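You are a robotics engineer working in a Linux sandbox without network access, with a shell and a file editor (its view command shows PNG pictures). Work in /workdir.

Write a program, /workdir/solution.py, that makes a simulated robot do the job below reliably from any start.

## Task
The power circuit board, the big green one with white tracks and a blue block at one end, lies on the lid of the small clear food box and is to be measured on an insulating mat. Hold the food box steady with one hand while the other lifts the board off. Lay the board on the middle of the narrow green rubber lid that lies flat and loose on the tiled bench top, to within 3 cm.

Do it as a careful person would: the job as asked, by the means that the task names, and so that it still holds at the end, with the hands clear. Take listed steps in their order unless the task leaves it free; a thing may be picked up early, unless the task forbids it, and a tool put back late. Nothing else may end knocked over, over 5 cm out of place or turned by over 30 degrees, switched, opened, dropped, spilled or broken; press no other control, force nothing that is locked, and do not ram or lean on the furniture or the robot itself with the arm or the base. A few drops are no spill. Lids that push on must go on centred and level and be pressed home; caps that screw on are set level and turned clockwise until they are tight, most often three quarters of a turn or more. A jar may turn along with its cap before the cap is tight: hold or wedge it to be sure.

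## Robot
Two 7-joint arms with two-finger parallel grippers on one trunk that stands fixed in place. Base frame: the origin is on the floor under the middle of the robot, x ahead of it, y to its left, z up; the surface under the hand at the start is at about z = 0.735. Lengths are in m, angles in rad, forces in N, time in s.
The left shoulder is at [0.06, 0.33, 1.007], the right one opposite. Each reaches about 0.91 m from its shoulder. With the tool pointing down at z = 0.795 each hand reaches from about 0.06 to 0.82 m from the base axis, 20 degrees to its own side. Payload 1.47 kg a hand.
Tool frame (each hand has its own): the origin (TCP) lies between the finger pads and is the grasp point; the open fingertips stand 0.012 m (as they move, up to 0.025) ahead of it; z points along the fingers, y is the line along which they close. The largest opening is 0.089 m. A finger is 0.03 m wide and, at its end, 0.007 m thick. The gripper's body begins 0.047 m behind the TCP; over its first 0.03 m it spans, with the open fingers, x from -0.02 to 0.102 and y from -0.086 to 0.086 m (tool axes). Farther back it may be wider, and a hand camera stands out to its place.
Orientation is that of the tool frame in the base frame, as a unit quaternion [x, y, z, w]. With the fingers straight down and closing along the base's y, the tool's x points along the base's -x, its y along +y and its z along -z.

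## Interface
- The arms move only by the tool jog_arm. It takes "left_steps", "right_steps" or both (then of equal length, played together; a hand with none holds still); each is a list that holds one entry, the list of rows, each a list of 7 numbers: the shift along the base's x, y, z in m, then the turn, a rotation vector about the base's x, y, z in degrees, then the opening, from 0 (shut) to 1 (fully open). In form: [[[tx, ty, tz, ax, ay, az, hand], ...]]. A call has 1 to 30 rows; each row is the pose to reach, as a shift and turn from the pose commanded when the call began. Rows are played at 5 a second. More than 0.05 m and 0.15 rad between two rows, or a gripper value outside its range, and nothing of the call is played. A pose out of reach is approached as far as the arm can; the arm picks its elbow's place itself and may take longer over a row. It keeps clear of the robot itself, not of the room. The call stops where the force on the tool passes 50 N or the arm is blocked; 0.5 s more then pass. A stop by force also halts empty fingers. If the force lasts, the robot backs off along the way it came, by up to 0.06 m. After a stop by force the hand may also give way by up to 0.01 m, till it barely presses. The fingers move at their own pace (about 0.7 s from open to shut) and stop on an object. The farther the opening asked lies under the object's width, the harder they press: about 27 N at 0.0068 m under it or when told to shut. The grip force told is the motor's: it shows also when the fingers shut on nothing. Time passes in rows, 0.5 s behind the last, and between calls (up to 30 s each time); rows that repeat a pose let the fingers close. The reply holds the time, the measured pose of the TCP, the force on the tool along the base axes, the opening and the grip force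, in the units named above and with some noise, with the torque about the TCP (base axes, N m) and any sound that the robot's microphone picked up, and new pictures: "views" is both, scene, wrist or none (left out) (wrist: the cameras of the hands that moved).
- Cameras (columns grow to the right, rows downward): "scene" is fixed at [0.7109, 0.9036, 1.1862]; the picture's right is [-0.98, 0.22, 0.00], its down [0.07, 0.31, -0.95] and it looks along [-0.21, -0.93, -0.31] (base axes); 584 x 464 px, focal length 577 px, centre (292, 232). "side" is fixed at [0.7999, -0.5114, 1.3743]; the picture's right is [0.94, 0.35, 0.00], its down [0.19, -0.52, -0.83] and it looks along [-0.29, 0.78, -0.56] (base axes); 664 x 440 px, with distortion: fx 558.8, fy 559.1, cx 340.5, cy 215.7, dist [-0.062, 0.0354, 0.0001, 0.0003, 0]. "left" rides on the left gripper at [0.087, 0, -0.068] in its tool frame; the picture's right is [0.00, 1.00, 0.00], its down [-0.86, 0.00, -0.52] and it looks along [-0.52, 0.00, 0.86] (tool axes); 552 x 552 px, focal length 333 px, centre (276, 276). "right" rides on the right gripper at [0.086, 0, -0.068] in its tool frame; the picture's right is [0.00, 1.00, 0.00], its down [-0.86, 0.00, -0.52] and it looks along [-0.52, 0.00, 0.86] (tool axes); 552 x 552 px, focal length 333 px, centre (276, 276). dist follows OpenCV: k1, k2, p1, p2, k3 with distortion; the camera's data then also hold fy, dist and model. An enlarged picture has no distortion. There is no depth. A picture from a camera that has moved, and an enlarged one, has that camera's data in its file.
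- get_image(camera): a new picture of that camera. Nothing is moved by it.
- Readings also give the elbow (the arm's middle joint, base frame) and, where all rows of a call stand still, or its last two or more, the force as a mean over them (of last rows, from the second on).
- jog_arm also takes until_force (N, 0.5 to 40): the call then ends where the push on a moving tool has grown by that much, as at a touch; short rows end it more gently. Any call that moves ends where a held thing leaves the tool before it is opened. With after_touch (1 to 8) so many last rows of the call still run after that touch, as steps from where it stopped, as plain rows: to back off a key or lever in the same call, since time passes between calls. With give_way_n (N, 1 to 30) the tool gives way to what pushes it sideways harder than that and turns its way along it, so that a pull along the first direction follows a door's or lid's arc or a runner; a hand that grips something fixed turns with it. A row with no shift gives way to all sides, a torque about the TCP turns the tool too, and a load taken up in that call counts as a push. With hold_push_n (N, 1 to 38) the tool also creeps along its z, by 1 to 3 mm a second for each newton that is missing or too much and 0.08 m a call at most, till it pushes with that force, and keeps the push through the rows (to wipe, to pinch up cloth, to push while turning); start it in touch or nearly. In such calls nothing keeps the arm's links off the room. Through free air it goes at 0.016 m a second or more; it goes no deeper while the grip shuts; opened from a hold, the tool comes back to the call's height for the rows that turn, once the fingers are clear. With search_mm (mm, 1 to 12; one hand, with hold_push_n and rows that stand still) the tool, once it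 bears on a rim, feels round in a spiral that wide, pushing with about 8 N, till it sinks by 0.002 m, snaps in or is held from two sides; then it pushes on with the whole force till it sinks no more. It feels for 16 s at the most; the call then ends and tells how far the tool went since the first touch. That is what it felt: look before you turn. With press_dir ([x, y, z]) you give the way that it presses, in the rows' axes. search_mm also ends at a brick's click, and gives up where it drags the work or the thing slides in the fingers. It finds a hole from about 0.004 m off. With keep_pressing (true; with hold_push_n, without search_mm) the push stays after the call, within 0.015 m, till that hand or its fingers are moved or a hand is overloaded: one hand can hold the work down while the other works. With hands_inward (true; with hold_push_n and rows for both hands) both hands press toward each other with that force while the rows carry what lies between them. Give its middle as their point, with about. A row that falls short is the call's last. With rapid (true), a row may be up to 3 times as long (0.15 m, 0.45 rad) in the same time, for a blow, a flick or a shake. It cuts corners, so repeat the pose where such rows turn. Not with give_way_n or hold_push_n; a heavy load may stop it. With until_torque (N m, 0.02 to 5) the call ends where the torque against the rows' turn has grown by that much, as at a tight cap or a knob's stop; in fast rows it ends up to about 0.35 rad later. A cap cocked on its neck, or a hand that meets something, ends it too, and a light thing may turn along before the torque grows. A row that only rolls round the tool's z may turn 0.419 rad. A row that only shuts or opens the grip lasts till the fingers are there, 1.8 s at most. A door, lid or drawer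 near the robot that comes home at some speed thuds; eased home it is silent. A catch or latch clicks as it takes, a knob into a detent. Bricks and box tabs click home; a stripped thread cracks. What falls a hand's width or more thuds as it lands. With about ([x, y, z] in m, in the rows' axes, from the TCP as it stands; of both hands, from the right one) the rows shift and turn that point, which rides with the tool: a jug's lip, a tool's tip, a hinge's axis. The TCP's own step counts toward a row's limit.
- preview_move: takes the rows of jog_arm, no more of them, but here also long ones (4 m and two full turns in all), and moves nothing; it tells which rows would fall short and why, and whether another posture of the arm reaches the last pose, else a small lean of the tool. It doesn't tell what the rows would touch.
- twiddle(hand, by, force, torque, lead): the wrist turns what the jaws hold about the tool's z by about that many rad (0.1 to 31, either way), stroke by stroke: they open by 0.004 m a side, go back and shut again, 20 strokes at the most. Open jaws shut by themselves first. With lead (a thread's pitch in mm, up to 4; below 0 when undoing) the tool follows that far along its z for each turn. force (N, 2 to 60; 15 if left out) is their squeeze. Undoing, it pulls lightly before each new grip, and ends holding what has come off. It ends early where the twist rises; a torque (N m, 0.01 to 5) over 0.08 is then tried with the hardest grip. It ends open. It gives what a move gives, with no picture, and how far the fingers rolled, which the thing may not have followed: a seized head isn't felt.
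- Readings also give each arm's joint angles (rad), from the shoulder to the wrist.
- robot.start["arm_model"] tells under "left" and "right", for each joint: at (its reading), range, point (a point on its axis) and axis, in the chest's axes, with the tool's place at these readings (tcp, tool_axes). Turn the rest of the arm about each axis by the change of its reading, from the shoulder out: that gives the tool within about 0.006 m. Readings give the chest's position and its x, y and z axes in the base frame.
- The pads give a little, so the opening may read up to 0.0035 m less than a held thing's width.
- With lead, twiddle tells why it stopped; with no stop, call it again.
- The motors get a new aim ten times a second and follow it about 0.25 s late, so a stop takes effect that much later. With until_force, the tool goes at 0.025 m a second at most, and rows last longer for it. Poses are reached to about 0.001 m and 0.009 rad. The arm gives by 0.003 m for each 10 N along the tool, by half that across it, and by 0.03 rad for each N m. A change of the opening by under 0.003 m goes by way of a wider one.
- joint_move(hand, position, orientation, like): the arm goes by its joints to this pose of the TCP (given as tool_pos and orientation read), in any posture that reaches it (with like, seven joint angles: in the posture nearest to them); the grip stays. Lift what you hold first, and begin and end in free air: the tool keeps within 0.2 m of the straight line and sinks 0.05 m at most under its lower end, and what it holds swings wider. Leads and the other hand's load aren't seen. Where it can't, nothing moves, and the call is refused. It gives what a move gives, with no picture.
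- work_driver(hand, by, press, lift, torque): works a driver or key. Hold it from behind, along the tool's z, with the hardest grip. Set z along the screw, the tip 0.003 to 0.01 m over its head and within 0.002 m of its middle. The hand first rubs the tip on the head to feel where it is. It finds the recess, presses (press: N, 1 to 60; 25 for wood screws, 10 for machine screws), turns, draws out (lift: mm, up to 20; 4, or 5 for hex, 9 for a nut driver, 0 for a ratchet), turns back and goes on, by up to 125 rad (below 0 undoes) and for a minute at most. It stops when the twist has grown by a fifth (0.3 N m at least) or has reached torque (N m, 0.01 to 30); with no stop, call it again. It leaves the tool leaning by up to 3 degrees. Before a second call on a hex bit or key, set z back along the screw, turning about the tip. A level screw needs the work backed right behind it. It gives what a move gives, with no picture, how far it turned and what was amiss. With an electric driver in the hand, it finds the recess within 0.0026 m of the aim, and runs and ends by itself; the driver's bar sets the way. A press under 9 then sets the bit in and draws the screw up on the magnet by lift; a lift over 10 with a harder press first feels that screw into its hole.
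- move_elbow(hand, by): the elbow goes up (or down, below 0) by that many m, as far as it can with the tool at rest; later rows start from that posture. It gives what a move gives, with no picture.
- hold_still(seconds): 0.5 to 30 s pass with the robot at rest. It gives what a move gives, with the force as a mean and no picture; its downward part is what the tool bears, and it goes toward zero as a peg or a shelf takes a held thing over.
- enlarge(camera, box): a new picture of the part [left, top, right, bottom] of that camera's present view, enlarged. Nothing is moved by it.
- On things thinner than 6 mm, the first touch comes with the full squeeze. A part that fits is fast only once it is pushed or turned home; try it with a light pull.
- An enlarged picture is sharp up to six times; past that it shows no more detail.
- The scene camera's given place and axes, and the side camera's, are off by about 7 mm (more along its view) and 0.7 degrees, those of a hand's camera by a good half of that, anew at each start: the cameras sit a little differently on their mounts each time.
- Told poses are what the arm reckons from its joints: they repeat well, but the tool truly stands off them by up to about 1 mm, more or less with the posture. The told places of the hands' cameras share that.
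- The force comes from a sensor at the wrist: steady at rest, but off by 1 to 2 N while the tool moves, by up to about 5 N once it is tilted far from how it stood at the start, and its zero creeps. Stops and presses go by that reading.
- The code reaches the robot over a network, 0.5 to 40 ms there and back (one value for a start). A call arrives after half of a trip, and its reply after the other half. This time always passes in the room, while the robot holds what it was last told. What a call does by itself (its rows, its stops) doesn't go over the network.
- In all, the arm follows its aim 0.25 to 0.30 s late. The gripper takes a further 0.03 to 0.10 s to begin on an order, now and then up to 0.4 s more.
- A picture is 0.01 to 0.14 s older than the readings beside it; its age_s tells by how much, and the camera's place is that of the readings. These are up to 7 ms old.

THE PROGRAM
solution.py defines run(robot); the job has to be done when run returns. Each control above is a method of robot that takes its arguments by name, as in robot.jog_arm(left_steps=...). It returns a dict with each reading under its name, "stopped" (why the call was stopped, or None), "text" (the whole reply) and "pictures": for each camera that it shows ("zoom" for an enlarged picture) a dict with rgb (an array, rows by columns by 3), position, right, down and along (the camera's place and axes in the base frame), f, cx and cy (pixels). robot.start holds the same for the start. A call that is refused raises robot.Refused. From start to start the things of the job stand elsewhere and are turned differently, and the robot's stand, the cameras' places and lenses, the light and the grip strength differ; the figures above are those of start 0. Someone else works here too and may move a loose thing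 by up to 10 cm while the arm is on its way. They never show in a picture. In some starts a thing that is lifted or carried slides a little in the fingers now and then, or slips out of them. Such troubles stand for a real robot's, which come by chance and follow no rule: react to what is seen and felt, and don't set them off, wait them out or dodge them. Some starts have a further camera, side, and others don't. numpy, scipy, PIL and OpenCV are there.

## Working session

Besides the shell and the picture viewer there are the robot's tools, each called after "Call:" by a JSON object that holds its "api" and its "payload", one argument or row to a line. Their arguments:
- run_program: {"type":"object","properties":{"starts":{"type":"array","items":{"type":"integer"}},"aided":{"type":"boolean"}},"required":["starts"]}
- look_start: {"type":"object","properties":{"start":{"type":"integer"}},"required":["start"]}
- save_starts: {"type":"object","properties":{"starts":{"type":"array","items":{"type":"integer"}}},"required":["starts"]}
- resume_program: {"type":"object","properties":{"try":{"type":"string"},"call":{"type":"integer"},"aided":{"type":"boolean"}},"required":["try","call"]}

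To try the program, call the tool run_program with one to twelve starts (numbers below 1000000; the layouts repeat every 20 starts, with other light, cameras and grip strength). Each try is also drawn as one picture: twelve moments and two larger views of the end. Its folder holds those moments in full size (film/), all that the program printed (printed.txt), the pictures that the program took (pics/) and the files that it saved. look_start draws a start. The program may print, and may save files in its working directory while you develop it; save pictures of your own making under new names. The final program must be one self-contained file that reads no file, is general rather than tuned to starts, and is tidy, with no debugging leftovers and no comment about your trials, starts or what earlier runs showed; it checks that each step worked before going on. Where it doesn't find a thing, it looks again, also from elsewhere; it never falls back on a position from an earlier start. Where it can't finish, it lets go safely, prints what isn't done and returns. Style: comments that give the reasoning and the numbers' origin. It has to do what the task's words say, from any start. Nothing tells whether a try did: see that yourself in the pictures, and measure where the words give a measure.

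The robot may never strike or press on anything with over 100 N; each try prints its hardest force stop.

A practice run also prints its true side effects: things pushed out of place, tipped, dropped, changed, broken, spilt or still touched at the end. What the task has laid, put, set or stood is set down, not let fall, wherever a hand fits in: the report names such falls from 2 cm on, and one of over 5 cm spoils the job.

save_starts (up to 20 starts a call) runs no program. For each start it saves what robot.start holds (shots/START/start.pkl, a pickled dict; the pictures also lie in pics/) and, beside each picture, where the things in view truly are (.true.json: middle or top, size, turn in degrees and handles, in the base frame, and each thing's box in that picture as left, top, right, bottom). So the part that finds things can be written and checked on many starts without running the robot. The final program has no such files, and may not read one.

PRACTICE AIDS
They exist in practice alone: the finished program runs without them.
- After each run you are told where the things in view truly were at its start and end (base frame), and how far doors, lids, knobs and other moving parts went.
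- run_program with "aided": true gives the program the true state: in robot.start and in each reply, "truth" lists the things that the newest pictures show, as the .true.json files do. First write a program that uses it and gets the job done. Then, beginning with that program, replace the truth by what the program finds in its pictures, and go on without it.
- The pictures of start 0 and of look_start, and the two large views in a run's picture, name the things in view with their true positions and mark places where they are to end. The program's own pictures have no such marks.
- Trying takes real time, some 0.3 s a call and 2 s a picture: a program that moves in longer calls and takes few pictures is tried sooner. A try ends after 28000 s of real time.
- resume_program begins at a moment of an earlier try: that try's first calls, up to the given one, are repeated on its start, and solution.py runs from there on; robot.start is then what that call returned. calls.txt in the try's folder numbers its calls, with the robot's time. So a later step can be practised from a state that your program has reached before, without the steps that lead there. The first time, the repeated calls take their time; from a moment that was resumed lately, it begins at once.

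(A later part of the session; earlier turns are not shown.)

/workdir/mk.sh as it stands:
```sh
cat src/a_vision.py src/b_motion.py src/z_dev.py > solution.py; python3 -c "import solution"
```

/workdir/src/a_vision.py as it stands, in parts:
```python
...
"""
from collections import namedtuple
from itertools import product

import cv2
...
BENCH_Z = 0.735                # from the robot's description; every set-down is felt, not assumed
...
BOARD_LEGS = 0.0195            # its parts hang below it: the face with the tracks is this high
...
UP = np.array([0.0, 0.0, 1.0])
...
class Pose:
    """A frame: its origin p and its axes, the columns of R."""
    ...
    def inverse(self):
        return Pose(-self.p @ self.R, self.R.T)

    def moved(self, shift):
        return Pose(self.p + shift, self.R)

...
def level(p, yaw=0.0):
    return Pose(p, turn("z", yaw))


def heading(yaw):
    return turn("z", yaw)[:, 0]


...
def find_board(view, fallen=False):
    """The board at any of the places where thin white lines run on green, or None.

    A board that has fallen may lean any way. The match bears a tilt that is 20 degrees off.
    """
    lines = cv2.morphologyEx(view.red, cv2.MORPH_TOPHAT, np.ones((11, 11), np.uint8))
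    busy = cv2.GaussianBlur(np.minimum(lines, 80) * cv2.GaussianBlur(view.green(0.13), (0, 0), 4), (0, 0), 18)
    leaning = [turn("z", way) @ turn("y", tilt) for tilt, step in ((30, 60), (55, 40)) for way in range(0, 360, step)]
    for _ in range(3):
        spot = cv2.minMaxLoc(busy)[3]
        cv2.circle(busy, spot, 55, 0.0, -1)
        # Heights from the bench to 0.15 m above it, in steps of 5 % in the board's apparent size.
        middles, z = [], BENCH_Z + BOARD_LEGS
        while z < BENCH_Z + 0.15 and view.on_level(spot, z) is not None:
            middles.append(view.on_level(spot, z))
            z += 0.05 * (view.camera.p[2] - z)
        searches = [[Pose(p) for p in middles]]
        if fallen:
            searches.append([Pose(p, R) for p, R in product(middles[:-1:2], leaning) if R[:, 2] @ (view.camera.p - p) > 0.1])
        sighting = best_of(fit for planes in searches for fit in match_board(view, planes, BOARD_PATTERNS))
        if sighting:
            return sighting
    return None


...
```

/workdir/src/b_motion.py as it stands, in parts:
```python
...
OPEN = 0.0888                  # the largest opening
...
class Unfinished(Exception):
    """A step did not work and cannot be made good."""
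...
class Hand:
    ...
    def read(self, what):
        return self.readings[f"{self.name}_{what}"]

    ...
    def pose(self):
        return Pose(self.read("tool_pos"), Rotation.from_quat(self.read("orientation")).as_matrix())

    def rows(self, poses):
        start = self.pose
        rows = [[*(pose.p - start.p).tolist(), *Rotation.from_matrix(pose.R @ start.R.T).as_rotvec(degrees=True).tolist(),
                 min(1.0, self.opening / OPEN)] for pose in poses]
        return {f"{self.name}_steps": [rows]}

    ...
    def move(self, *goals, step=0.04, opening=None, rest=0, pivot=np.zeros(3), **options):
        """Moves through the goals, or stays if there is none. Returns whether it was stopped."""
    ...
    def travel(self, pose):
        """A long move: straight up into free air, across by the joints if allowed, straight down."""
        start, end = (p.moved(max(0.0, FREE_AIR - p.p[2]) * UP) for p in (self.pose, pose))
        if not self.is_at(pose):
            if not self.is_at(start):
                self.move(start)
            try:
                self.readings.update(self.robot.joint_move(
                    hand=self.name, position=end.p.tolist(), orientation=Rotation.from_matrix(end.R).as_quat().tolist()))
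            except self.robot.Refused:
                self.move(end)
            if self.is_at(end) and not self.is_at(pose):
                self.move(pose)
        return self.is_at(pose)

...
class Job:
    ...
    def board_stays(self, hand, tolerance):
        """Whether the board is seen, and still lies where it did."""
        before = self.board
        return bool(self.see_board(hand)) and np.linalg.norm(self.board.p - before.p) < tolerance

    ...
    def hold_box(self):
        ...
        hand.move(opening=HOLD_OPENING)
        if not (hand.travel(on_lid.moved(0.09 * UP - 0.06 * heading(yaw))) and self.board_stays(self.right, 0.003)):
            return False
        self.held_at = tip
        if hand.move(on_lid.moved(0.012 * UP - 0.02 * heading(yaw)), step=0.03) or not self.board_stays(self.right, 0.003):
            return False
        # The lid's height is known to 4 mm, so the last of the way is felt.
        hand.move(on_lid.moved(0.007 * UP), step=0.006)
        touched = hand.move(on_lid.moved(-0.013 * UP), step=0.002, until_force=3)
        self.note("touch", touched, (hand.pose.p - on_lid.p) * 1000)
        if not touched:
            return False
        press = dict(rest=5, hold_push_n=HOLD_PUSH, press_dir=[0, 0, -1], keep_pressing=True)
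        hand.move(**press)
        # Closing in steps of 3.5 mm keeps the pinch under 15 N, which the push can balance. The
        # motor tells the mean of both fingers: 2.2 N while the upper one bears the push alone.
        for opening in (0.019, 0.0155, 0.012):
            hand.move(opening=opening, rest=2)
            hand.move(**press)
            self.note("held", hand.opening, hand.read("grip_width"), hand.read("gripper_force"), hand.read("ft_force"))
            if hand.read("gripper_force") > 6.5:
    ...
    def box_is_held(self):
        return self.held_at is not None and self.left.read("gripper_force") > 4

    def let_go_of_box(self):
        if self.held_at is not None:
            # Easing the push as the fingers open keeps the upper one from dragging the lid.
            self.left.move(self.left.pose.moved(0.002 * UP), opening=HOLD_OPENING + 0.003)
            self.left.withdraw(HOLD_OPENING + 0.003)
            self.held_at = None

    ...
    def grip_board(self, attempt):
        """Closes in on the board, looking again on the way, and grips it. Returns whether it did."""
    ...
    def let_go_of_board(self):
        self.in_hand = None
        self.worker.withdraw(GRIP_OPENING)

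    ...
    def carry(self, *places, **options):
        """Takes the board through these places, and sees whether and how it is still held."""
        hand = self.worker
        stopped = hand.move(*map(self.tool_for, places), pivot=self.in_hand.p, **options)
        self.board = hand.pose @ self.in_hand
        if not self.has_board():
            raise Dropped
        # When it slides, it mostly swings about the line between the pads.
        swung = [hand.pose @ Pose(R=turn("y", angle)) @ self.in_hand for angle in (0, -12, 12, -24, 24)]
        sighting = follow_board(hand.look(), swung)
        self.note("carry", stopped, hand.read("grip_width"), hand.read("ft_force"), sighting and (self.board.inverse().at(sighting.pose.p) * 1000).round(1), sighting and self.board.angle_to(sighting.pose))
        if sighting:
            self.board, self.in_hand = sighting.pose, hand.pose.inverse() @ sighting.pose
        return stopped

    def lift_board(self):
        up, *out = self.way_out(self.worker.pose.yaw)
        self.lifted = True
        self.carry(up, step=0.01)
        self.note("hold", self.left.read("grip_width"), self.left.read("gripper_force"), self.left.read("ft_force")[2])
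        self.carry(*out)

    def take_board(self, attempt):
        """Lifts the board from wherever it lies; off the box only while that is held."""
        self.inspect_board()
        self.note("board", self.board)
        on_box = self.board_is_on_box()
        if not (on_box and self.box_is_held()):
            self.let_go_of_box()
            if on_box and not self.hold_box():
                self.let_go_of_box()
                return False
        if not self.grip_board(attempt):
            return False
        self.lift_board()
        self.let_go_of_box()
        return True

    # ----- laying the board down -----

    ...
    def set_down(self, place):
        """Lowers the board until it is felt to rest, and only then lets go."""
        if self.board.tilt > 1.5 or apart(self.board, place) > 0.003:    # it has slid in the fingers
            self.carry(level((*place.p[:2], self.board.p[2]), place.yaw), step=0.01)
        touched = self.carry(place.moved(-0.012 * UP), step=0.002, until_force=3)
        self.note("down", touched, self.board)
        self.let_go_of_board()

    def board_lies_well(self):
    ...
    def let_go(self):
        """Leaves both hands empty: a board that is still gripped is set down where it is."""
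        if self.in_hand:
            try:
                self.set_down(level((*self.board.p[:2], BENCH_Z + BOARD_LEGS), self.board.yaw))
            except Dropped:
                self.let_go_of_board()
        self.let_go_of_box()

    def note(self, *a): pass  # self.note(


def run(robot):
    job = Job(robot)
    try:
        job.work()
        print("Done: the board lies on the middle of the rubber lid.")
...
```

```bash
cd /workdir && cp src/b_motion.py src/b_motion.bak1 && python3 - <<'EOF'
p='src/b_motion.py'
s=open(p).read()

s=s.replace("""        if not self.grip_board(attempt):
            return False
        self.lift_board()
""","""        if not self.grip_board(attempt):
            return False
        if on_box and not self.box_is_held():
            self.let_go_of_board()
            return False
        self.lift_board()
""")

s=s.replace("""        touched = self.carry(place.moved(-0.012 * UP), step=0.002, until_force=3)
        self.note("down", touched, self.board)
        self.let_go_of_board()
""","""        # Heights are known to 8 mm at worst: if nothing is felt in that way, it goes on by 2 cm.
        for depth in (0.012, 0.032):
            touched = self.carry(place.moved(-depth * UP), step=0.002, until_force=3)
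            self.note("down", touched, self.board)
            if touched:
                break
        self.let_go_of_board()
""")

s=s.replace("""        if self.in_hand:
            try:
                self.set_down(level((*self.board.p[:2], BENCH_Z + BOARD_LEGS), self.board.yaw))
            except Dropped:
                self.let_go_of_board()
        self.let_go_of_box()
""","""        with suppress(Dropped, self.robot.Refused):
            if self.in_hand:
                self.set_down(level((*self.board.p[:2], BENCH_Z + BOARD_LEGS), self.board.yaw))
        with suppress(self.robot.Refused):
            if self.in_hand:
                self.let_go_of_board()
            self.let_go_of_box()
""")
open(p,'w').write(s)
p='src/a_vision.py'
s=open(p).read()
s=s.replace("from collections import namedtuple\n","from collections import namedtuple\nfrom contextlib import suppress\n")
open(p,'w').write(s)
EOF
cp src/y_inject.py src/y_inject_mat.txt
cat > src/y_inject.py <<'EOF'


# ===== dev: pretend that the box with the board was last seen elsewhere =====
import os as _os
_S = int(_os.getcwd().split("start")[-1]) if "start" in _os.getcwd() else 0
_MODE = _S // 1000
def _shift(self, box=True):
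    a = (_S * 47) % 360
    d = (0.09 if _S % 2 else 0.03) * heading(a)
    self.board = level(self.board.p + d, self.board.yaw + 10)
    if box: self.box = level(self.box.p + d, self.box.yaw + 10)
    self.note("inject", self.board)
_survey = Job.survey_box
def _survey2(self):
    _survey(self)
    if _MODE == 6 and not getattr(self, "_over", False):
        self._over = True; _shift(self)
Job.survey_box = _survey2
_search_mat = Job.search_mat
def _search_mat2(self):
    _search_mat(self)
    if _MODE == 7 and not getattr(self, "_over", False):
        self._over = True; _shift(self, False)
Job.search_mat = _search_mat2
_circle = Job.circle_board
def _circle2(self, hand):
    out = _circle(self, hand)
    if _MODE == 8 and not getattr(self, "_over", False):
        self._over = True
        old = self.board; _shift(self, False)
        out = [s._replace(pose=s.pose.moved(self.board.p - old.p)) for s in out]
    return out
Job.circle_board = _circle2
_lay = Job.plan_laying
def _lay2(self):
    if _MODE == 9: raise Unfinished("injected")
    return _lay(self)
Job.plan_laying = _lay2
EOF
cat src/a_vision.py src/b_motion.py src/z_dev.py src/y_inject.py > solution.py; python3 -c "import solution"; cat sm.sh; ls runs | tail -8
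```

```text
# compact digest of a run's logs
for d in $(ls -d runs/$1_start* | sort -V); do echo "== $d"; python3 - "$d" <<'P'
import sys,re
out=[]
for l in open(sys.argv[1]+'/log.txt'):
    w=l.split()
    if len(w)<2: continue
    if w[1]=='carry':
        try:
            if float(w[-1])>1.5: out.append('SLID %s %s'%(w[0],' '.join(w[7:])))
        except: out.append('carry-unseen '+w[0])
    elif w[1]=='mount': out.append('m%s/%s e%s'%(w[3],re.search(r'\] (\S+)',l).group(1)[:3],','.join(l.split('err ')[1].split()[:3]) if 'err' in l else ''))
    elif w[1]=='mat':
        if w[2]=='None': out.append('matNone')
        elif 'err' in l:
            e=[float(x) for x in l.split('err ')[1].split()[:2]]
            if max(map(abs,e))>6: out.append('materr%s'%e)
    elif w[1]=='held': out.append('held '+' '.join(w[2:5]))
    elif w[1]=='touch': out.append('touch '+w[2][0]+' '+w[-1].strip(']'))
    elif w[1]=='grip': out.append('grip %s %s'%(w[2],w[4]))
    elif w[1]=='laying': out.append('lay '+' '.join(w[2:]))
    elif w[1]=='check': out.append('chk '+' '.join(w[-2:]))
    elif w[1]=='down':
        if w[2]!='True': out.append('NOTOUCH')
    elif w[1]=='board':
        if out and any('DROP' in o for o in out): out.append(' '.join(w[1:7]))
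    elif w[1]=='at':
        if w[3]!='None': out.append('AT-STOP '+l[-30:].strip())
    elif w[1] in('gripped','box'): pass
    elif w[0]=='preview': out.append('pv')
    else: out.append(l.strip()[:150])
print(' | '.join(out))
P
done
013_start777
013_start888
014_start1003
014_start2004
014_start2011
014_start221
014_start3008
014_start3015
```

Call:
{"api": "run_program", "payload": {
  "starts": [6001,6006,6013,7005,8009,9002],
  "aided": true
}}

```text
start 6001: the program ran to its end; ended at 87 s after 82 calls; force stops 0; side effects: none; picture: runs/015_start6001/film.png
truly, at the start (base frame, m): small food box middle [0.855, 0.056, 0.797], turned -112.0 degrees; power circuit board middle [0.844, 0.061, 0.829], turned -77.0 degrees; spare green lid middle [0.496, 0.272, 0.737], turned 4.0 degrees; soldering gun plug middle [0.568, -0.075, 0.773], turned -99.0 degrees; power strip switch middle [0.599, -0.08, 0.765], turned to 12.0 degrees (shut -12.0, open 12.0); soldering gun cord middle [0.629, -0.071, 0.758]; power strip middle [0.647, -0.087, 0.748], turned -99.0 degrees; steel cap middle [0.741, -0.227, 0.743], turned -90.0 degrees; steel wire middle [0.797, -0.15, 0.782], turned -90.0 degrees; thermostat middle [0.79, -0.236, 0.79], turned -55.0 degrees; red analogue probe middle [0.781, -0.116, 0.784], turned -161.0 degrees; red multimeter probe middle [0.72, 0.065, 0.739], turned 70.0 degrees; fan plug middle [0.772, -0.305, 0.769], turned -100.0 degrees
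truly, at the end (base frame, m): small food box middle [0.853, 0.056, 0.797], turned -112.0 degrees; power circuit board middle [0.496, 0.271, 0.751], turned -87.0 degrees; spare green lid middle [0.496, 0.272, 0.737], turned 4.0 degrees; soldering gun plug middle [0.568, -0.075, 0.773], turned -99.0 degrees; power strip switch middle [0.599, -0.08, 0.765], turned to 12.0 degrees (shut -12.0, open 12.0); soldering gun cord middle [0.629, -0.071, 0.758]; red clip lead middle [0.717, 0.128, 0.75]; black clip lead middle [0.719, 0.142, 0.752]; red multimeter probe middle [0.72, 0.065, 0.739], turned 70.0 degrees; power strip middle [0.647, -0.087, 0.748], turned -99.0 degrees; crocodile clip middle [0.77, 0.112, 0.782], turned -40.0 degrees; red clip jaw middle [0.769, 0.113, 0.787], turned to -0.0 degrees (shut 0.0, open 28.0); crocodile clip middle [0.785, 0.128, 0.782], turned 10.0 degrees; black clip jaw middle [0.784, 0.128, 0.787], turned to -0.0 degrees (shut 0.0, open 28.0); green carrier bag middle [0.658, 0.587, 0.762]
truly, parts that move: power strip switch turns from -12 (shut) to 12 (open) degrees: 12 at the start, 12 to 12 on the way, 12 at the end; black clip jaw turns from 0 (shut) to 28 (open) degrees: -0 at the start, -0 to -0 on the way, -0 at the end; red clip jaw turns from 0 (shut) to 28 (open) degrees: -0 at the start, -0 to -0 on the way, -0 at the end; soldering gun trigger slides from 0 (shut) to 4 (open) mm: -0 at the start, -0 to -0 on the way, -0 at the end; front stand clip turns from 0 (shut) to 28 (open) degrees: -0 at the start, -0 to -0 on the way, -0 at the end; combination pliers handle turns from 0 (shut) to 32 (open) degrees: -0 at the start, -0 to -0 on the way, -0 at the end
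Done: the board lies on the middle of the rubber lid.

start 6006: the program ran to its end; ended at 104 s after 99 calls; force stops 0; side effects: none; picture: runs/015_start6006/film.png
truly, at the start (base frame, m): small food box middle [0.855, 0.056, 0.797], turned -112.0 degrees; power circuit board middle [0.844, 0.061, 0.829], turned -77.0 degrees; spare green lid middle [0.488, 0.116, 0.737], turned 172.0 degrees; soldering gun plug middle [0.568, -0.075, 0.773], turned -99.0 degrees; power strip switch middle [0.599, -0.08, 0.765], turned to 12.0 degrees (shut -12.0, open 12.0); soldering gun cord middle [0.629, -0.071, 0.758]; power strip middle [0.647, -0.087, 0.748], turned -99.0 degrees; black clip lead middle [0.719, 0.142, 0.752]; red clip lead middle [0.717, 0.128, 0.75]
truly, at the end (base frame, m): small food box middle [0.856, 0.053, 0.797], turned -113.0 degrees; power circuit board middle [0.487, 0.113, 0.751], turned -99.0 degrees; spare green lid middle [0.488, 0.116, 0.737], turned 172.0 degrees; soldering gun plug middle [0.568, -0.075, 0.773], turned -99.0 degrees; power strip switch middle [0.599, -0.08, 0.765], turned to 12.0 degrees (shut -12.0, open 12.0); soldering gun cord middle [0.629, -0.071, 0.758]; power strip middle [0.647, -0.087, 0.748], turned -99.0 degrees; red multimeter probe middle [0.72, 0.065, 0.739], turned 70.0 degrees; red clip lead middle [0.717, 0.128, 0.75]; black clip lead middle [0.719, 0.142, 0.752]; red clip jaw middle [0.769, 0.113, 0.787], turned to -0.0 degrees (shut 0.0, open 28.0); crocodile clip middle [0.77, 0.112, 0.782], turned -40.0 degrees; crocodile clip middle [0.785, 0.128, 0.782], turned 10.0 degrees; black clip jaw middle [0.784, 0.128, 0.787], turned to -0.0 degrees (shut 0.0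, open 28.0); black analogue probe middle [0.803, -0.022, 0.784], turned 122.0 degrees; red analogue probe middle [0.781, -0.116, 0.784], turned -161.0 degrees
truly, parts that move: power strip switch turns from -12 (shut) to 12 (open) degrees: 12 at the start, 12 to 12 on the way, 12 at the end; black clip jaw turns from 0 (shut) to 28 (open) degrees: -0 at the start, -0 to -0 on the way, -0 at the end; red clip jaw turns from 0 (shut) to 28 (open) degrees: -0 at the start, -0 to -0 on the way, -0 at the end; soldering gun trigger slides from 0 (shut) to 4 (open) mm: -0 at the start, -0 to -0 on the way, -0 at the end; combination pliers handle turns from 0 (shut) to 32 (open) degrees: -0 at the start, -0 to 0.6 on the way, 0.6 at the end
The board slipped out of the fingers; it is picked up again.
Done: the board lies on the middle of the rubber lid.

start 6013: the program ran to its end; ended at 83 s after 81 calls; force stops 0; side effects: none; picture: runs/015_start6013/film.png
truly, at the start (base frame, m): small food box middle [0.805, 0.056, 0.797], turned -112.0 degrees; power circuit board middle [0.794, 0.061, 0.829], turned -77.0 degrees; spare green lid middle [0.4, 0.137, 0.737], turned -90.0 degrees; long nose pliers middle [0.779, 0.319, 0.785], turned -98.0 degrees; long nose pliers handle middle [0.765, 0.34, 0.785], turned to 0.0 degrees (shut 0.0, open 32.0); solder spool middle [0.786, 0.276, 0.79], turned -70.0 degrees; black multimeter lead middle [0.753, 0.206, 0.776]; cooker power key middle [0.826, 0.446, 0.894], slid to -0.0 (shut 0.0, open 0.002); black multimeter probe middle [0.779, 0.178, 0.784], turned 1.0 degrees; front stand clip middle [0.848, 0.32, 0.837], turned to -0.0 degrees (shut 0.0, open 28.0); black clip lead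 middle [0.669, 0.142, 0.752]; black clip jaw middle [0.734, 0.128, 0.787], turned to -0.0 degrees (shut 0.0, open 28.0); red clip jaw middle [0.719, 0.113, 0.787], turned to -0.0 degrees (shut 0.0, open 28.0); crocodile clip middle [0.735, 0.128, 0.782], turned 10.0 degrees; crocodile clip middle [0.72, 0.112, 0.782], turned -40.0 degrees; display circuit board middle [0.798, 0.215, 0.785], turned -95.0 degrees
truly, at the end (base frame, m): small food box middle [0.807, 0.053, 0.797], turned -112.0 degrees; power circuit board middle [0.401, 0.138, 0.751], turned 0.0 degrees; spare green lid middle [0.4, 0.137, 0.737], turned -90.0 degrees; soldering gun plug middle [0.518, -0.075, 0.773], turned -99.0 degrees; power strip switch middle [0.549, -0.08, 0.765], turned to 12.0 degrees (shut -12.0, open 12.0); soldering gun cord middle [0.579, -0.071, 0.758]; power strip middle [0.597, -0.087, 0.748], turned -99.0 degrees; red multimeter probe middle [0.67, 0.065, 0.739], turned 70.0 degrees; green carrier bag middle [0.608, 0.587, 0.762]; key scrap board middle [0.625, 0.505, 0.746], turned -80.0 degrees; yellow scrap board middle [0.648, 0.528, 0.758], turned -58.0 degrees; red clip lead middle [0.667, 0.128, 0.75]; black clip lead middle [0.669, 0.142, 0.752]
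truly, parts that move: long nose pliers handle turns from 0 (shut) to 32 (open) degrees: 0 at the start, 0 to 0 on the way, 0 at the end; cooker power key slides from 0 (shut) to 2 (open) mm: -0 at the start, -0 to -0 on the way, -0 at the end; front stand clip turns from 0 (shut) to 28 (open) degrees: -0 at the start, -0 to -0 on the way, -0 at the end; black clip jaw turns from 0 (shut) to 28 (open) degrees: -0 at the start, -0 to -0 on the way, -0 at the end; red clip jaw turns from 0 (shut) to 28 (open) degrees: -0 at the start, -0 to -0 on the way, -0 at the end; soldering gun trigger slides from 0 (shut) to 4 (open) mm: -0 at the start, -0 to -0 on the way, -0 at the end; clip bar turns from -30 (shut) to 30 (open) degrees: -0 at the start, -0 to -0 on the way, -0 at the end; rear stand clip turns from 0 (shut) to 28 (open) degrees: -0 at the start, -0 to -0 on the way, -0 at the end
Done: the board lies on the middle of the rubber lid.

start 7005: the program ran to its end; ended at 81 s after 74 calls; force stops 0; side effects: none; picture: runs/015_start7005/film.png
truly, at the start (base frame, m): small food box middle [0.855, 0.056, 0.797], turned -112.0 degrees; power circuit board middle [0.844, 0.061, 0.829], turned -77.0 degrees; spare green lid middle [0.511, 0.233, 0.737], turned -145.0 degrees; soldering gun plug middle [0.568, -0.074, 0.773], turned -99.0 degrees; power strip switch middle [0.6, -0.08, 0.765], turned to 12.0 degrees (shut -12.0, open 12.0); soldering gun cord middle [0.629, -0.071, 0.758]; key scrap board middle [0.675, 0.505, 0.746], turned -80.0 degrees; black clip lead middle [0.719, 0.143, 0.752]; power strip middle [0.647, -0.087, 0.748], turned -99.0 degrees; red clip lead middle [0.717, 0.128, 0.75]; yellow scrap board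 middle [0.698, 0.528, 0.758], turned -58.0 degrees; green carrier bag middle [0.658, 0.587, 0.762]; crocodile clip middle [0.77, 0.112, 0.782], turned -40.0 degrees; red clip jaw middle [0.769, 0.113, 0.787], turned to -0.0 degrees (shut 0.0, open 28.0); long nose pliers middle [0.829, 0.319, 0.785], turned -98.0 degrees; long nose pliers handle middle [0.815, 0.34, 0.785], turned to 0.0 degrees (shut 0.0, open 32.0)
truly, at the end (base frame, m): small food box middle [0.856, 0.055, 0.797], turned -112.0 degrees; power circuit board middle [0.513, 0.233, 0.751], turned -55.0 degrees; spare green lid middle [0.511, 0.233, 0.737], turned -145.0 degrees; soldering gun plug middle [0.568, -0.074, 0.773], turned -99.0 degrees; power strip switch middle [0.6, -0.08, 0.765], turned to 12.0 degrees (shut -12.0, open 12.0); soldering gun cord middle [0.629, -0.071, 0.758]; power strip middle [0.647, -0.087, 0.748], turned -99.0 degrees; red multimeter probe middle [0.72, 0.066, 0.739], turned 70.0 degrees; red clip lead middle [0.717, 0.128, 0.75]; black clip lead middle [0.719, 0.143, 0.752]; red clip jaw middle [0.769, 0.113, 0.787], turned to -0.0 degrees (shut 0.0, open 28.0); crocodile clip middle [0.77, 0.112, 0.782], turned -40.0 degrees; crocodile clip middle [0.785, 0.128, 0.782], turned 10.0 degrees; black clip jaw middle [0.784, 0.128, 0.787], turned to -0.0 degrees (shut 0.0, open 28.0); red multimeter lead middle [0.809, 0.133, 0.774]; black analogue probe middle [0.803, -0.021, 0.784], turned 122.0 degrees
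truly, parts that move: power strip switch turns from -12 (shut) to 12 (open) degrees: 12 at the start, 12 to 12 on the way, 12 at the end; red clip jaw turns from 0 (shut) to 28 (open) degrees: -0 at the start, -0 to -0 on the way, -0 at the end; long nose pliers handle turns from 0 (shut) to 32 (open) degrees: 0 at the start, 0 to 0 on the way, 0 at the end; black clip jaw turns from 0 (shut) to 28 (open) degrees: -0 at the start, -0 to -0 on the way, -0 at the end; front stand clip turns from 0 (shut) to 28 (open) degrees: -0 at the start, -0 to -0 on the way, -0 at the end; soldering gun trigger slides from 0 (shut) to 4 (open) mm: -0 at the start, -0 to -0 on the way, -0 at the end; combination pliers handle turns from 0 (shut) to 32 (open) degrees: -0 at the start, -0 to -0 on the way, -0 at the end
Done: the board lies on the middle of the rubber lid.

start 8009: the program ran to its end; ended at 121 s after 99 calls; force stops 0; side effects: none; picture: runs/015_start8009/film.png
truly, at the start (base frame, m): small food box middle [0.855, 0.056, 0.797], turned -112.0 degrees; power circuit board middle [0.844, 0.061, 0.829], turned -77.0 degrees; spare green lid middle [0.434, 0.089, 0.737], turned 49.0 degrees; soldering gun plug middle [0.568, -0.075, 0.773], turned -99.0 degrees; power strip switch middle [0.599, -0.08, 0.765], turned to 12.0 degrees (shut -12.0, open 12.0); soldering gun cord middle [0.629, -0.071, 0.758]; power strip middle [0.647, -0.087, 0.748], turned -99.0 degrees; black clip lead middle [0.719, 0.142, 0.752]; steel cap middle [0.741, -0.227, 0.743], turned -90.0 degrees; red clip lead middle [0.717, 0.128, 0.75]; key scrap board middle [0.675, 0.505, 0.746], turned -80.0 degrees; thermostat middle [0.79, -0.236, 0.79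], turned -55.0 degrees; steel wire middle [0.797, -0.15, 0.782], turned -90.0 degrees; red analogue probe middle [0.781, -0.116, 0.784], turned -161.0 degrees; red clip jaw middle [0.769, 0.113, 0.787], turned to -0.0 degrees (shut 0.0, open 28.0); crocodile clip middle [0.77, 0.112, 0.782], turned -40.0 degrees
truly, at the end (base frame, m): small food box middle [0.855, 0.054, 0.797], turned -113.0 degrees; power circuit board middle [0.434, 0.086, 0.751], turned -40.0 degrees; spare green lid middle [0.434, 0.089, 0.737], turned 49.0 degrees; soldering gun plug middle [0.568, -0.075, 0.773], turned -99.0 degrees; power strip switch middle [0.599, -0.08, 0.765], turned to 12.0 degrees (shut -12.0, open 12.0); soldering gun cord middle [0.629, -0.071, 0.758]; power strip middle [0.647, -0.087, 0.748], turned -99.0 degrees; green carrier bag middle [0.658, 0.587, 0.762]
truly, parts that move: power strip switch turns from -12 (shut) to 12 (open) degrees: 12 at the start, 12 to 12 on the way, 12 at the end; red clip jaw turns from 0 (shut) to 28 (open) degrees: -0 at the start, -0 to -0 on the way, -0 at the end; black clip jaw turns from 0 (shut) to 28 (open) degrees: -0 at the start, -0 to -0 on the way, -0 at the end; long nose pliers handle turns from 0 (shut) to 32 (open) degrees: 0 at the start, 0 to 0 on the way, 0 at the end; front stand clip turns from 0 (shut) to 28 (open) degrees: -0 at the start, -0 to -0 on the way, -0 at the end; soldering gun trigger slides from 0 (shut) to 4 (open) mm: -0 at the start, -0 to -0 on the way, -0 at the end; combination pliers handle turns from 0 (shut) to 32 (open) degrees: -0 at the start, -0 to -0 on the way, -0 at the end
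Done: the board lies on the middle of the rubber lid.

start 9002: the program ran to its end; ended at 80 s after 61 calls; force stops 0; side effects: none; picture: runs/015_start9002/film.png
truly, at the start (base frame, m): small food box middle [0.805, 0.056, 0.797], turned -112.0 degrees; power circuit board middle [0.794, 0.061, 0.829], turned -77.0 degrees; spare green lid middle [0.472, 0.11, 0.737], turned -7.0 degrees; soldering gun plug middle [0.518, -0.075, 0.773], turned -99.0 degrees; power strip switch middle [0.549, -0.08, 0.765], turned to 12.0 degrees (shut -12.0, open 12.0); soldering gun cord middle [0.579, -0.071, 0.758]; power strip middle [0.597, -0.087, 0.748], turned -99.0 degrees; steel cap middle [0.691, -0.227, 0.743], turned -90.0 degrees; key scrap board middle [0.625, 0.505, 0.746], turned -80.0 degrees; thermostat middle [0.74, -0.236, 0.79], turned -55.0 degrees; steel wire middle [0.747, -0.15, 0.782], turned -90.0 degrees; red analogue probe middle [0.731, -0.116, 0.784], turned -161.0 degrees; long nose pliers middle [0.779, 0.319, 0.785], turned -98.0 degrees; long nose pliers handle middle [0.765, 0.34, 0.785], turned to 0.0 degrees (shut 0.0, open 32.0); black clip lead middle [0.669, 0.142, 0.752]; yellow scrap board middle [0.648, 0.528, 0.758], turned -58.0 degrees
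truly, at the end (base frame, m): small food box middle [0.805, 0.055, 0.797], turned -112.0 degrees; power circuit board middle [0.611, 0.019, 0.75], turned -77.0 degrees; spare green lid middle [0.472, 0.11, 0.737], turned -7.0 degrees; soldering gun plug middle [0.518, -0.075, 0.773], turned -99.0 degrees; power strip switch middle [0.549, -0.08, 0.765], turned to 12.0 degrees (shut -12.0, open 12.0); soldering gun cord middle [0.579, -0.071, 0.758]; power strip middle [0.597, -0.087, 0.748], turned -99.0 degrees; red multimeter probe middle [0.67, 0.065, 0.739], turned 70.0 degrees; red clip lead middle [0.667, 0.128, 0.75]; black clip lead middle [0.669, 0.142, 0.752]; red clip jaw middle [0.719, 0.113, 0.787], turned to -0.0 degrees (shut 0.0, open 28.0); crocodile clip middle [0.72, 0.112, 0.782], turned -40.0 degrees; black analogue probe middle [0.753, -0.022, 0.784], turned 122.0 degrees; crocodile clip middle [0.735, 0.128, 0.782], turned 10.0 degrees; red analogue probe middle [0.731, -0.116, 0.784], turned -161.0 degrees; black clip jaw middle [0.734, 0.128, 0.787], turned to -0.0 degrees (shut 0.0, open 28.0)
truly, parts that move: power strip switch turns from -12 (shut) to 12 (open) degrees: 12 at the start, 12 to 12 on the way, 12 at the end; long nose pliers handle turns from 0 (shut) to 32 (open) degrees: 0 at the start, 0 to 0 on the way, 0 at the end; cooker power key slides from 0 (shut) to 2 (open) mm: -0 at the start, -0 to -0 on the way, -0 at the end; red clip jaw turns from 0 (shut) to 28 (open) degrees: -0 at the start, -0 to -0 on the way, -0 at the end; black clip jaw turns from 0 (shut) to 28 (open) degrees: -0 at the start, -0 to -0 on the way, -0 at the end; soldering gun trigger slides from 0 (shut) to 4 (open) mm: -0 at the start, -0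 to -0 on the way, -0 at the end; front stand clip turns from 0 (shut) to 28 (open) degrees: -0 at the start, -0 to -0 on the way, -0 at the end; combination pliers handle turns from 0 (shut) to 32 (open) degrees: -0 at the start, -0 to -0 on the way, -0 at the end
Not done: injected. The board has still to be laid on the middle of the rubber lid.
```

```bash
cd /workdir && sh sm.sh 015; cat runs/015_start6006/log.txt | cut -c1-200
```

```text
== runs/015_start6001
m8/0.9 e-1.5,-0.0,2.6 | 29.8 inject (0.755 0.082 0.840 y23 t0.0) err -88.9 20.8 2.5 y9.7 | touch T -3.3 | held 0.019 0.0212 6.1 | held 0.0155 0.0208 10.8 | grip right 60.16 | 65.8 hold 0.0208 11.1 6.2 | lay 4.08 4.08 0 | chk 2.979 -0.3697
== runs/015_start6006
m8/0.9 e-1.2,-0.2,2.5 | 29.6 inject (0.865 0.081 0.840 y23 t0.0) err 21.5 20.2 2.1 y9.7 | touch T -2.3 | held 0.019 0.0213 5 | held 0.0155 0.0192 9 | grip right 60.23 | 62.1 hold 0.0192 8.2 6 | stopped jog_arm stopped in row 7 (right hand): the held thing left the tool; the commanded pose is now the measured one | 64.2 DROPPED (0.659 0.023 0.834 y13 t0.2) err -102.4 -21.7 26.2 y2.6 | board (0.753 0.043 0.806 y10 t51.5) | grip right 32.47 | 84.6 hold 0.0179 5.8 5.8 | lay -8.403 -8.403 0 | SLID 96.2 [-0.1 -0. -2.9] 1.536 | chk 4.494 -0.6988
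== runs/015_start6013
m8/0.8 e0.8,-1.3,1.5 | 31.1 inject (0.883 0.077 0.839 y23 t0.0) err 89.4 15.8 1.2 y9.7 | touch T -1.6 | held 0.019 0.0219 6.5 | held 0.0155 0.0196 9.9 | grip right 59.95 | 63.5 hold 0.0184 6.1 6.2 | SLID 65.6 [-0.1 0.3 -2.4] 2.805 | lay 90.21 90.21 0 | matNone | chk 0.8166 -0.2551
== runs/015_start7005
m8/0.9 e-1.0,-1.1,2.0 | 34.1 inject (0.756 0.037 0.839 y23 t0.0) err -88.0 -24.4 2.0 y9.8 | touch T -2.5 | held 0.019 0.0225 7.3 | grip right 60.05 | 60.6 hold 0.0221 6 6.3 | lay 34.29 34.29 0 | chk 2.926 0.08907
== runs/015_start8009
20.9 inject (0.772 -0.001 0.840 y23 t0.0) err -72.0 -62.1 2.4 y9.7 | m8/28. e-65.7,-38.4,36.7 | m8/1.2 e-3.9,-1.7,3.4 | touch T -4.2 | held 0.019 0.0203 3.2 | held 0.0155 0.02 11.4 | grip right 60.24 | 101.0 hold 0.0193 9.9 5.9 | lay 50 50 0 | chk 3.544 -0.0276
== runs/015_start9002
m8/0.6 e-0.1,-0.0,1.4 | touch T -2.3 | held 0.019 0.022 7.5 | grip right 60.11 | 61.5 hold 0.022 7.3 6.3
29.6 mount both 8 [-1.   0.8 -1.4 -5.3  1.3  2.4] 0.9638 (0.843 0.061 0.840 y13 t0.2) err -1.2 -0.2 2.5 y-0.3
29.6 mat (0.487 0.115 0.740 y172 t0.0) err -1.1 -1.0 0.5 y-0.2
29.6 board (0.843 0.061 0.840 y13 t0.7) err -0.8 0.1 2.2 y-0.3
29.6 box (0.854 0.056 0.820 y159 t0.0) err -1.3 0.3 2.1 y0.8 0.5 1
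29.6 inject (0.865 0.081 0.840 y23 t0.0) err 21.5 20.2 2.1 y9.7
34.5 board (0.843 0.061 0.840 y13 t0.8) err -0.8 0.0 2.2 y-0.3
34.5 box (0.854 0.056 0.820 y159 t0.0) err -1.3 0.3 2.2 y0.8 0.5 1
41.5 touch True [-0.1  0.  -2.3]
46.3 held 0.019 0.0213 5 [1.3, -2.1, 5.5]
51.8 held 0.0155 0.0192 9 [0.4, -1.0, 6.1]
51.8 grip right 12.32 60.23 60 [-61.4   0.   11.8]
59.0 at grip None [ 0.7 -0.3 -0.2]
60.6 gripped 0.064 28.2
62.1 carry False 0.064 [0.0, -0.7, -1.7] [ 0.1  0.5 -0.2] 0.3411
62.1 hold 0.0192 8.2 6
   stopped jog_arm stopped in row 7 (right hand): the held thing left the tool; the commanded pose is now the measured one
64.2 DROPPED (0.659 0.023 0.834 y13 t0.2) err -102.4 -21.7 26.2 y2.6
74.8 board (0.753 0.043 0.806 y10 t51.5) err -8.1 -1.8 -1.5 y0.2
74.8 grip right 10.23 32.47 84 [3.  0.  8.4]
81.9 at grip None [0.5 0.1 0.4]
83.5 gripped 0.064 27.7
84.6 carry False 0.064 [0.0, -0.8, -2.8] [-0.4  1.6  0. ] 0.3759
84.6 hold 0.0179 5.8 5.8
87.0 carry False 0.064 [0.2, 0.0, -1.3] [ 0.4 -0.   0.4] 0.221
94.2 mat (0.487 0.115 0.740 y171 t0.0) err -1.2 -1.2 0.5 y-0.8
94.2 laying -8.403 -8.403 0
96.2 carry False 0.064 [0.3, 0.2, -1.8] [-0.1 -0.  -2.9] 1.536
96.2 mat (0.487 0.114 0.740 y172 t0.0) err -1.0 -2.3 0.5 y-0.4
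97.3 carry False 0.064 [0.7, -0.2, -1.2] [0.1 0.1 0.2] 0.1428
97.3 mat (0.487 0.114 0.740 y171 t0.0) err -0.7 -2.1 0.5 y-0.6
99.5 carry True 0.064 [1.2, 0.0, 0.3] [-0.4  0.2  0.1] 0.1024
99.5 down True (0.487 0.115 0.763 y-9 t0.1) err -0.1 0.8 3.7 y0.1
104.5 mat (0.489 0.118 0.740 y171 t0.0) err 1.0 2.4 0.5 y-0.6
104.5 check (0.487 0.114 0.762 y-9 t0.6) err -0.1 1.4 2.8 y-0.3 4.494 -0.6988
```

View /workdir/runs/015_start6006/film.png

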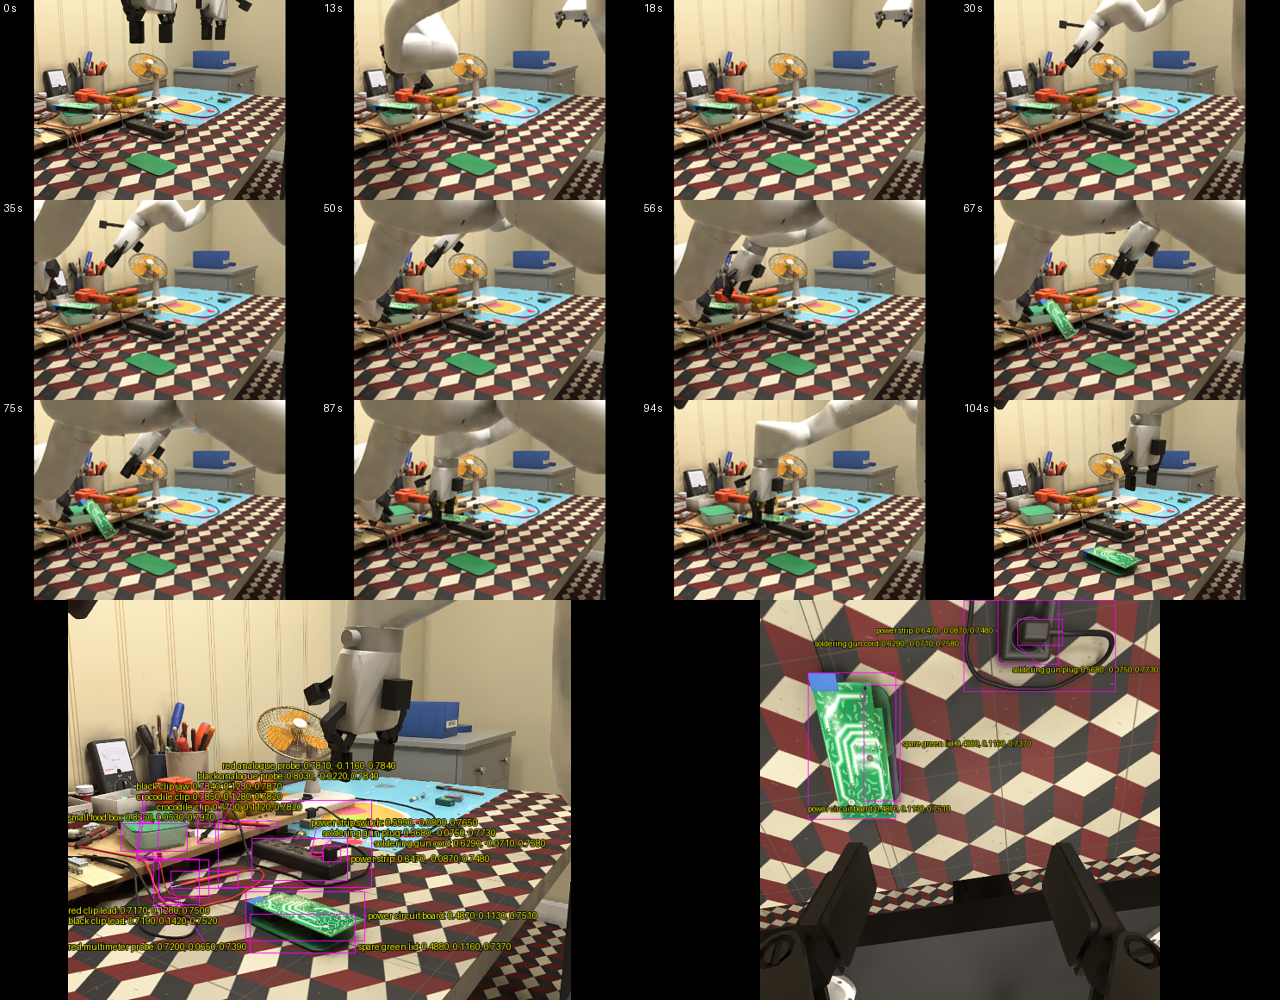

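```bash
cd /workdir && python3 - <<'EOF'
p='src/b_motion.py'
s=open(p).read()
s=s.replace("""        # Heights are known to 8 mm at worst: if nothing is felt in that way, it goes on by 2 cm.
        for depth in (0.012, 0.032):
            touched = self.carry(place.moved(-depth * UP), step=0.002, until_force=3)
            self.note("down", touched, self.board)
            if touched:
                break
        self.let_go_of_board()
""","""        # The aim lies 2 cm too deep, several times the error in height, so a touch ends the move.
        self.carry(place.moved(-0.02 * UP), step=0.002, until_force=3)
        self.note("down", bool(self.worker.readings["stopped"]), self.board)
        self.let_go_of_board()
""")
s=s.replace("""        touched = hand.move(on_lid.moved(-0.013 * UP), step=0.002, until_force=3)
        self.note("touch", touched, (hand.pose.p - on_lid.p) * 1000)
        if not touched:
            return False
""","""        if not hand.move(on_lid.moved(-0.013 * UP), step=0.002, until_force=3):
            return False
        self.note("touch", True, (hand.pose.p - on_lid.p) * 1000)
""")
s=s.replace('''        """Takes the board through these places, and sees whether and how it is still held."""
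        hand = self.worker
        stopped = hand.move(*map(self.tool_for, places), pivot=self.in_hand.p, **options)
''','''        """Takes the board through these places, and sees whether and how it is still held."""
        hand = self.worker
        stopped = hand.move(*map(self.tool_for, places), pivot=self.in_hand.p, **options)
''')
open(p,'w').write(s)
EOF
grep -n "self.carry(" src/b_motion.py; grep -n "\.move(" src/b_motion.py | grep -v "^.*def "; python3 -m pyflakes --version; python3 -m pycodestyle --version; awk 'length>120{print FILENAME": "FNR": "length}' src/a_vision.py src/b_motion.py
```

```text
475:        self.carry(up, step=0.01)
477:        self.carry(*out)
526:                self.carry(place.moved((z - place.p[2]) * UP), step=0.035)
530:                    self.carry(level((*self.board.p[:2], CARRY_Z), self.board.yaw))
540:            self.carry(level((*place.p[:2], self.board.p[2]), place.yaw), step=0.01)
542:        self.carry(place.moved(-0.02 * UP), step=0.002, until_force=3)
116:                self.move(start)
121:                self.move(end)
123:                self.move(pose)
128:        self.move(opening=opening, rest=1)
129:        self.move(*(self.pose.moved(-back * self.pose.R[:, 2]) for back in (0.01, 0.03, 0.14)), step=0.03)
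275:            hand.move(pose, rest=SETTLE)
347:        hand.move(opening=HOLD_OPENING)
351:        if hand.move(on_lid.moved(0.012 * UP - 0.02 * heading(yaw)), step=0.03) or not self.board_stays(self.right, 0.003):
354:        hand.move(on_lid.moved(0.007 * UP), step=0.006)
355:        if not hand.move(on_lid.moved(-0.013 * UP), step=0.002, until_force=3):
359:        hand.move(**press)
363:            hand.move(opening=opening, rest=2)
364:            hand.move(**press)
376:            self.left.move(self.left.pose.moved(0.002 * UP), opening=HOLD_OPENING + 0.003)
428:        hand.move(opening=GRIP_OPENING)
435:            hand.move(goal.moved(-back * goal.R[:, 2]), step=0.03, rest=SETTLE)
436:        hand.move(goal, step=0.005, until_force=6)
439:            hand.move(opening=0.0, rest=2)
460:        stopped = hand.move(*map(self.tool_for, places), pivot=self.in_hand.p, **options)
554:                hand.move(pose)
src/a_vision.py: 351: 125
src/b_motion.py: 66: 122
src/b_motion.py: 119: 121
src/b_motion.py: 351: 123
src/b_motion.py: 426: 137
src/b_motion.py: 467: 205
python3.13: No module named pyflakes
python3.13: No module named pycodestyle
```

```bash
cd /workdir && grep -h -A1 "carry True" runs/01*/log.txt | grep -v "carry True" | grep -v "^--" | awk '{print $2}' | sort | uniq -c; grep -h "stopped" runs/01*/log.txt | sed 's/row [0-9]*/row N/' | cut -c1-130 | sort | uniq -c; grep -h "refused" runs/01*/log.txt | cut -c1-120 | sort | uniq -c | head; grep -h " hold " runs/01*/log.txt | awk '{print $4}' | sort -n | head -8 | tr '\n' ' '
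```

```text
     39 down
      1    stopped jog_arm stopped in row N (left hand): the held thing left the tool; the commanded pose is now the measured one
      6    stopped jog_arm stopped in row N (right hand): the held thing left the tool; the commanded pose is now the measured one
4.2 5.8 6 6.1 6.3 6.6 6.6 7 
```

```bash
cd /workdir && grep -l "left hand): the held" runs/01*/log.txt | xargs -I{} sh -c 'echo {}; grep -B6 -A3 "left hand): the held" {} | cut -c1-150'; grep -l " hold [0-9.]* 4.2" runs/01*/log.txt | xargs -I{} sh -c 'echo {}; grep "held\| hold \|touch" {} | cut -c1-150'
```

```text
runs/013_start888/log.txt
53.3 inject 0.152
53.3 DROPPED (0.572 0.013 0.870 y12 t0.6) err -54.6 -27.2 109.1 y4.4
59.8 board (0.626 0.040 0.761 y7 t3.3) err -0.6 -0.3 0.6 y-0.7
66.5 grip left 7.844 56.81 60 [-3.   0.  11.8]
74.5 at grip None [-0.2 -0.1 -0.5]
76.0 gripped 0.0641 28
   stopped jog_arm stopped in row 4 (left hand): the held thing left the tool; the commanded pose is now the measured one
77.9 DROPPED (0.627 0.038 0.789 y8 t3.7) err 0.6 0.1 28.8 y-0.4
81.4 board (0.627 0.037 0.760 y8 t3.1) err 1.4 -1.1 -0.9 y0.2
81.4 grip left 8.596 56.99 60 [-3.   0.  11.8]
runs/013_start444/log.txt
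42.5 touch True [ 0.4  0.8 -0.9]
47.7 held 0.019 0.0225 7.3 [1.0, -1.5, 6.4]
   stopped jog_arm stopped in row 4 (right hand): the held thing left the tool; the commanded pose is now the measured one
94.1 hold 0.0213 4.2 5.7
```

```bash
cd /workdir && python3 - <<'EOF'
p='src/b_motion.py'
s=open(p).read()
def rep(a,b):
    global s
    assert s.count(a)==1, a
    s=s.replace(a,b)
rep('''            self.board, self.in_hand = sighting.pose, hand.pose.inverse() @ sighting.pose
        return stopped
''','''            self.board, self.in_hand = sighting.pose, hand.pose.inverse() @ sighting.pose
        if stopped and "until_force" not in options:
            raise Unfinished("the board met something on its way")
''')
rep('''        with suppress(Dropped, self.robot.Refused):''','''        with suppress(Dropped, Unfinished, self.robot.Refused):''')
rep('''        rows = [[*(pose.p - start.p).tolist(), *Rotation.from_matrix(pose.R @ start.R.T).as_rotvec(degrees=True).tolist(),
                 min(1.0, self.opening / OPEN)] for pose in poses]
''','''        rows = [np.r_[pose.p - start.p, Rotation.from_matrix(pose.R @ start.R.T).as_rotvec(degrees=True),
                      min(1.0, self.opening / OPEN)].tolist() for pose in poses]
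''')
rep('''                self.readings.update(self.robot.joint_move(
                    hand=self.name, position=end.p.tolist(), orientation=Rotation.from_matrix(end.R).as_quat().tolist()))
''','''                self.readings.update(self.robot.joint_move(hand=self.name, position=end.p.tolist(),
                                                           orientation=Rotation.from_matrix(end.R).as_quat().tolist()))
''')
rep('''        if hand.move(on_lid.moved(0.012 * UP - 0.02 * heading(yaw)), step=0.03) or not self.board_stays(self.right, 0.003):
''','''        stopped = hand.move(on_lid.moved(0.012 * UP - 0.02 * heading(yaw)), step=0.03)
        if stopped or not self.board_stays(self.right, 0.003):
''')
open(p,'w').write(s)
p='src/a_vision.py'
s=open(p).read()
rep('''            searches.append([Pose(p, R) for p, R in product(middles[:-1:2], leaning) if R[:, 2] @ (view.camera.p - p) > 0.1])
''','''            searches.append([Pose(p, R) for p, R in product(middles[:-1:2], leaning)
                             if R[:, 2] @ (view.camera.p - p) > 0.1])
''')
open(p,'w').write(s)
EOF
cat > final.sh <<'EOF'
cat src/a_vision.py src/b_motion.py | grep -v "self.note(" | python3 -c "
import sys,re
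s=sys.stdin.read()
s=re.sub(r'\n{4,}', '\n\n\n', s)
sys.stdout.write(s)" > solution.py
python3 -c "import solution"
EOF
sh final.sh; awk 'length>120{print FILENAME": "FNR": "length}' solution.py; python3 - <<'EOF'
import ast,re,collections
s=open('/workdir/solution.py').read()
t=ast.parse(s)
names=collections.Counter(re.findall(r'[A-Za-z_]\w*', s))
defs=[n.name for n in ast.walk(t) if isinstance(n,(ast.FunctionDef,ast.ClassDef))]
defs+=[n.id for n in ast.walk(t) if isinstance(n,ast.Name) and isinstance(n.ctx,ast.Store)]
defs+=[n.attr for n in ast.walk(t) if isinstance(n,ast.Attribute) and isinstance(n.ctx,ast.Store)]
print('once only:', sorted({d for d in defs if names[d]<2}))
for f in ast.walk(t):
    if isinstance(f,ast.FunctionDef):
        st={n.id for n in ast.walk(f) if isinstance(n,ast.Name) and isinstance(n.ctx,ast.Store)}|{a.arg for a in f.args.args}
        ld={n.id for n in ast.walk(f) if isinstance(n,ast.Name) and isinstance(n.ctx,ast.Load)}
        if st-ld-{'_'}: print(f.name, st-ld)
print(len(s.splitlines()))
EOF
grep -n -i "note\|truth\|trial\|start [0-9]\|open(\|debug" solution.py; tail -45 solution.py
```

```text
once only: ['__matmul__']
1057
162:        """Notes that the convex body with these corners stands before the scene."""
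                    break
        else:
            self.search_mat()
        # Turned by more than 20 degrees, the board's ends would stand beside the mat.
        return (apart(self.board, self.mat) < CENTRED and self.board.tilt < 6
                and abs(wrap(self.board.yaw - self.mat.yaw, 180)) < 20)

    # ----- the whole -----

    def work(self):
        self.calibrate()
        self.search_mat()
        misses = 0
        for _ in range(10):
            try:
                if not self.take_board(misses):
                    misses += 1
                    continue
                self.lay_board()
                if self.board_lies_well():
                    return
            except Dropped:
                print("The board slipped out of the fingers; it is picked up again.")
                self.let_go_of_board()
        raise Unfinished("the board does not lie on the middle of the rubber lid")

    def let_go(self):
        """Leaves both hands empty: a board that is still gripped is set down where it is."""
        with suppress(Dropped, Unfinished, self.robot.Refused):
            if self.in_hand:
                self.set_down(level((*self.board.p[:2], BENCH_Z + BOARD_LEGS), self.board.yaw))
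        with suppress(self.robot.Refused):
            if self.in_hand:
                self.let_go_of_board()
            self.let_go_of_box()


def run(robot):
    job = Job(robot)
    try:
        job.work()
        print("Done: the board lies on the middle of the rubber lid.")
    except (Unfinished, robot.Refused) as reason:
        job.let_go()
        print(f"Not done: {reason}. The board has still to be laid on the middle of the rubber lid.")
```

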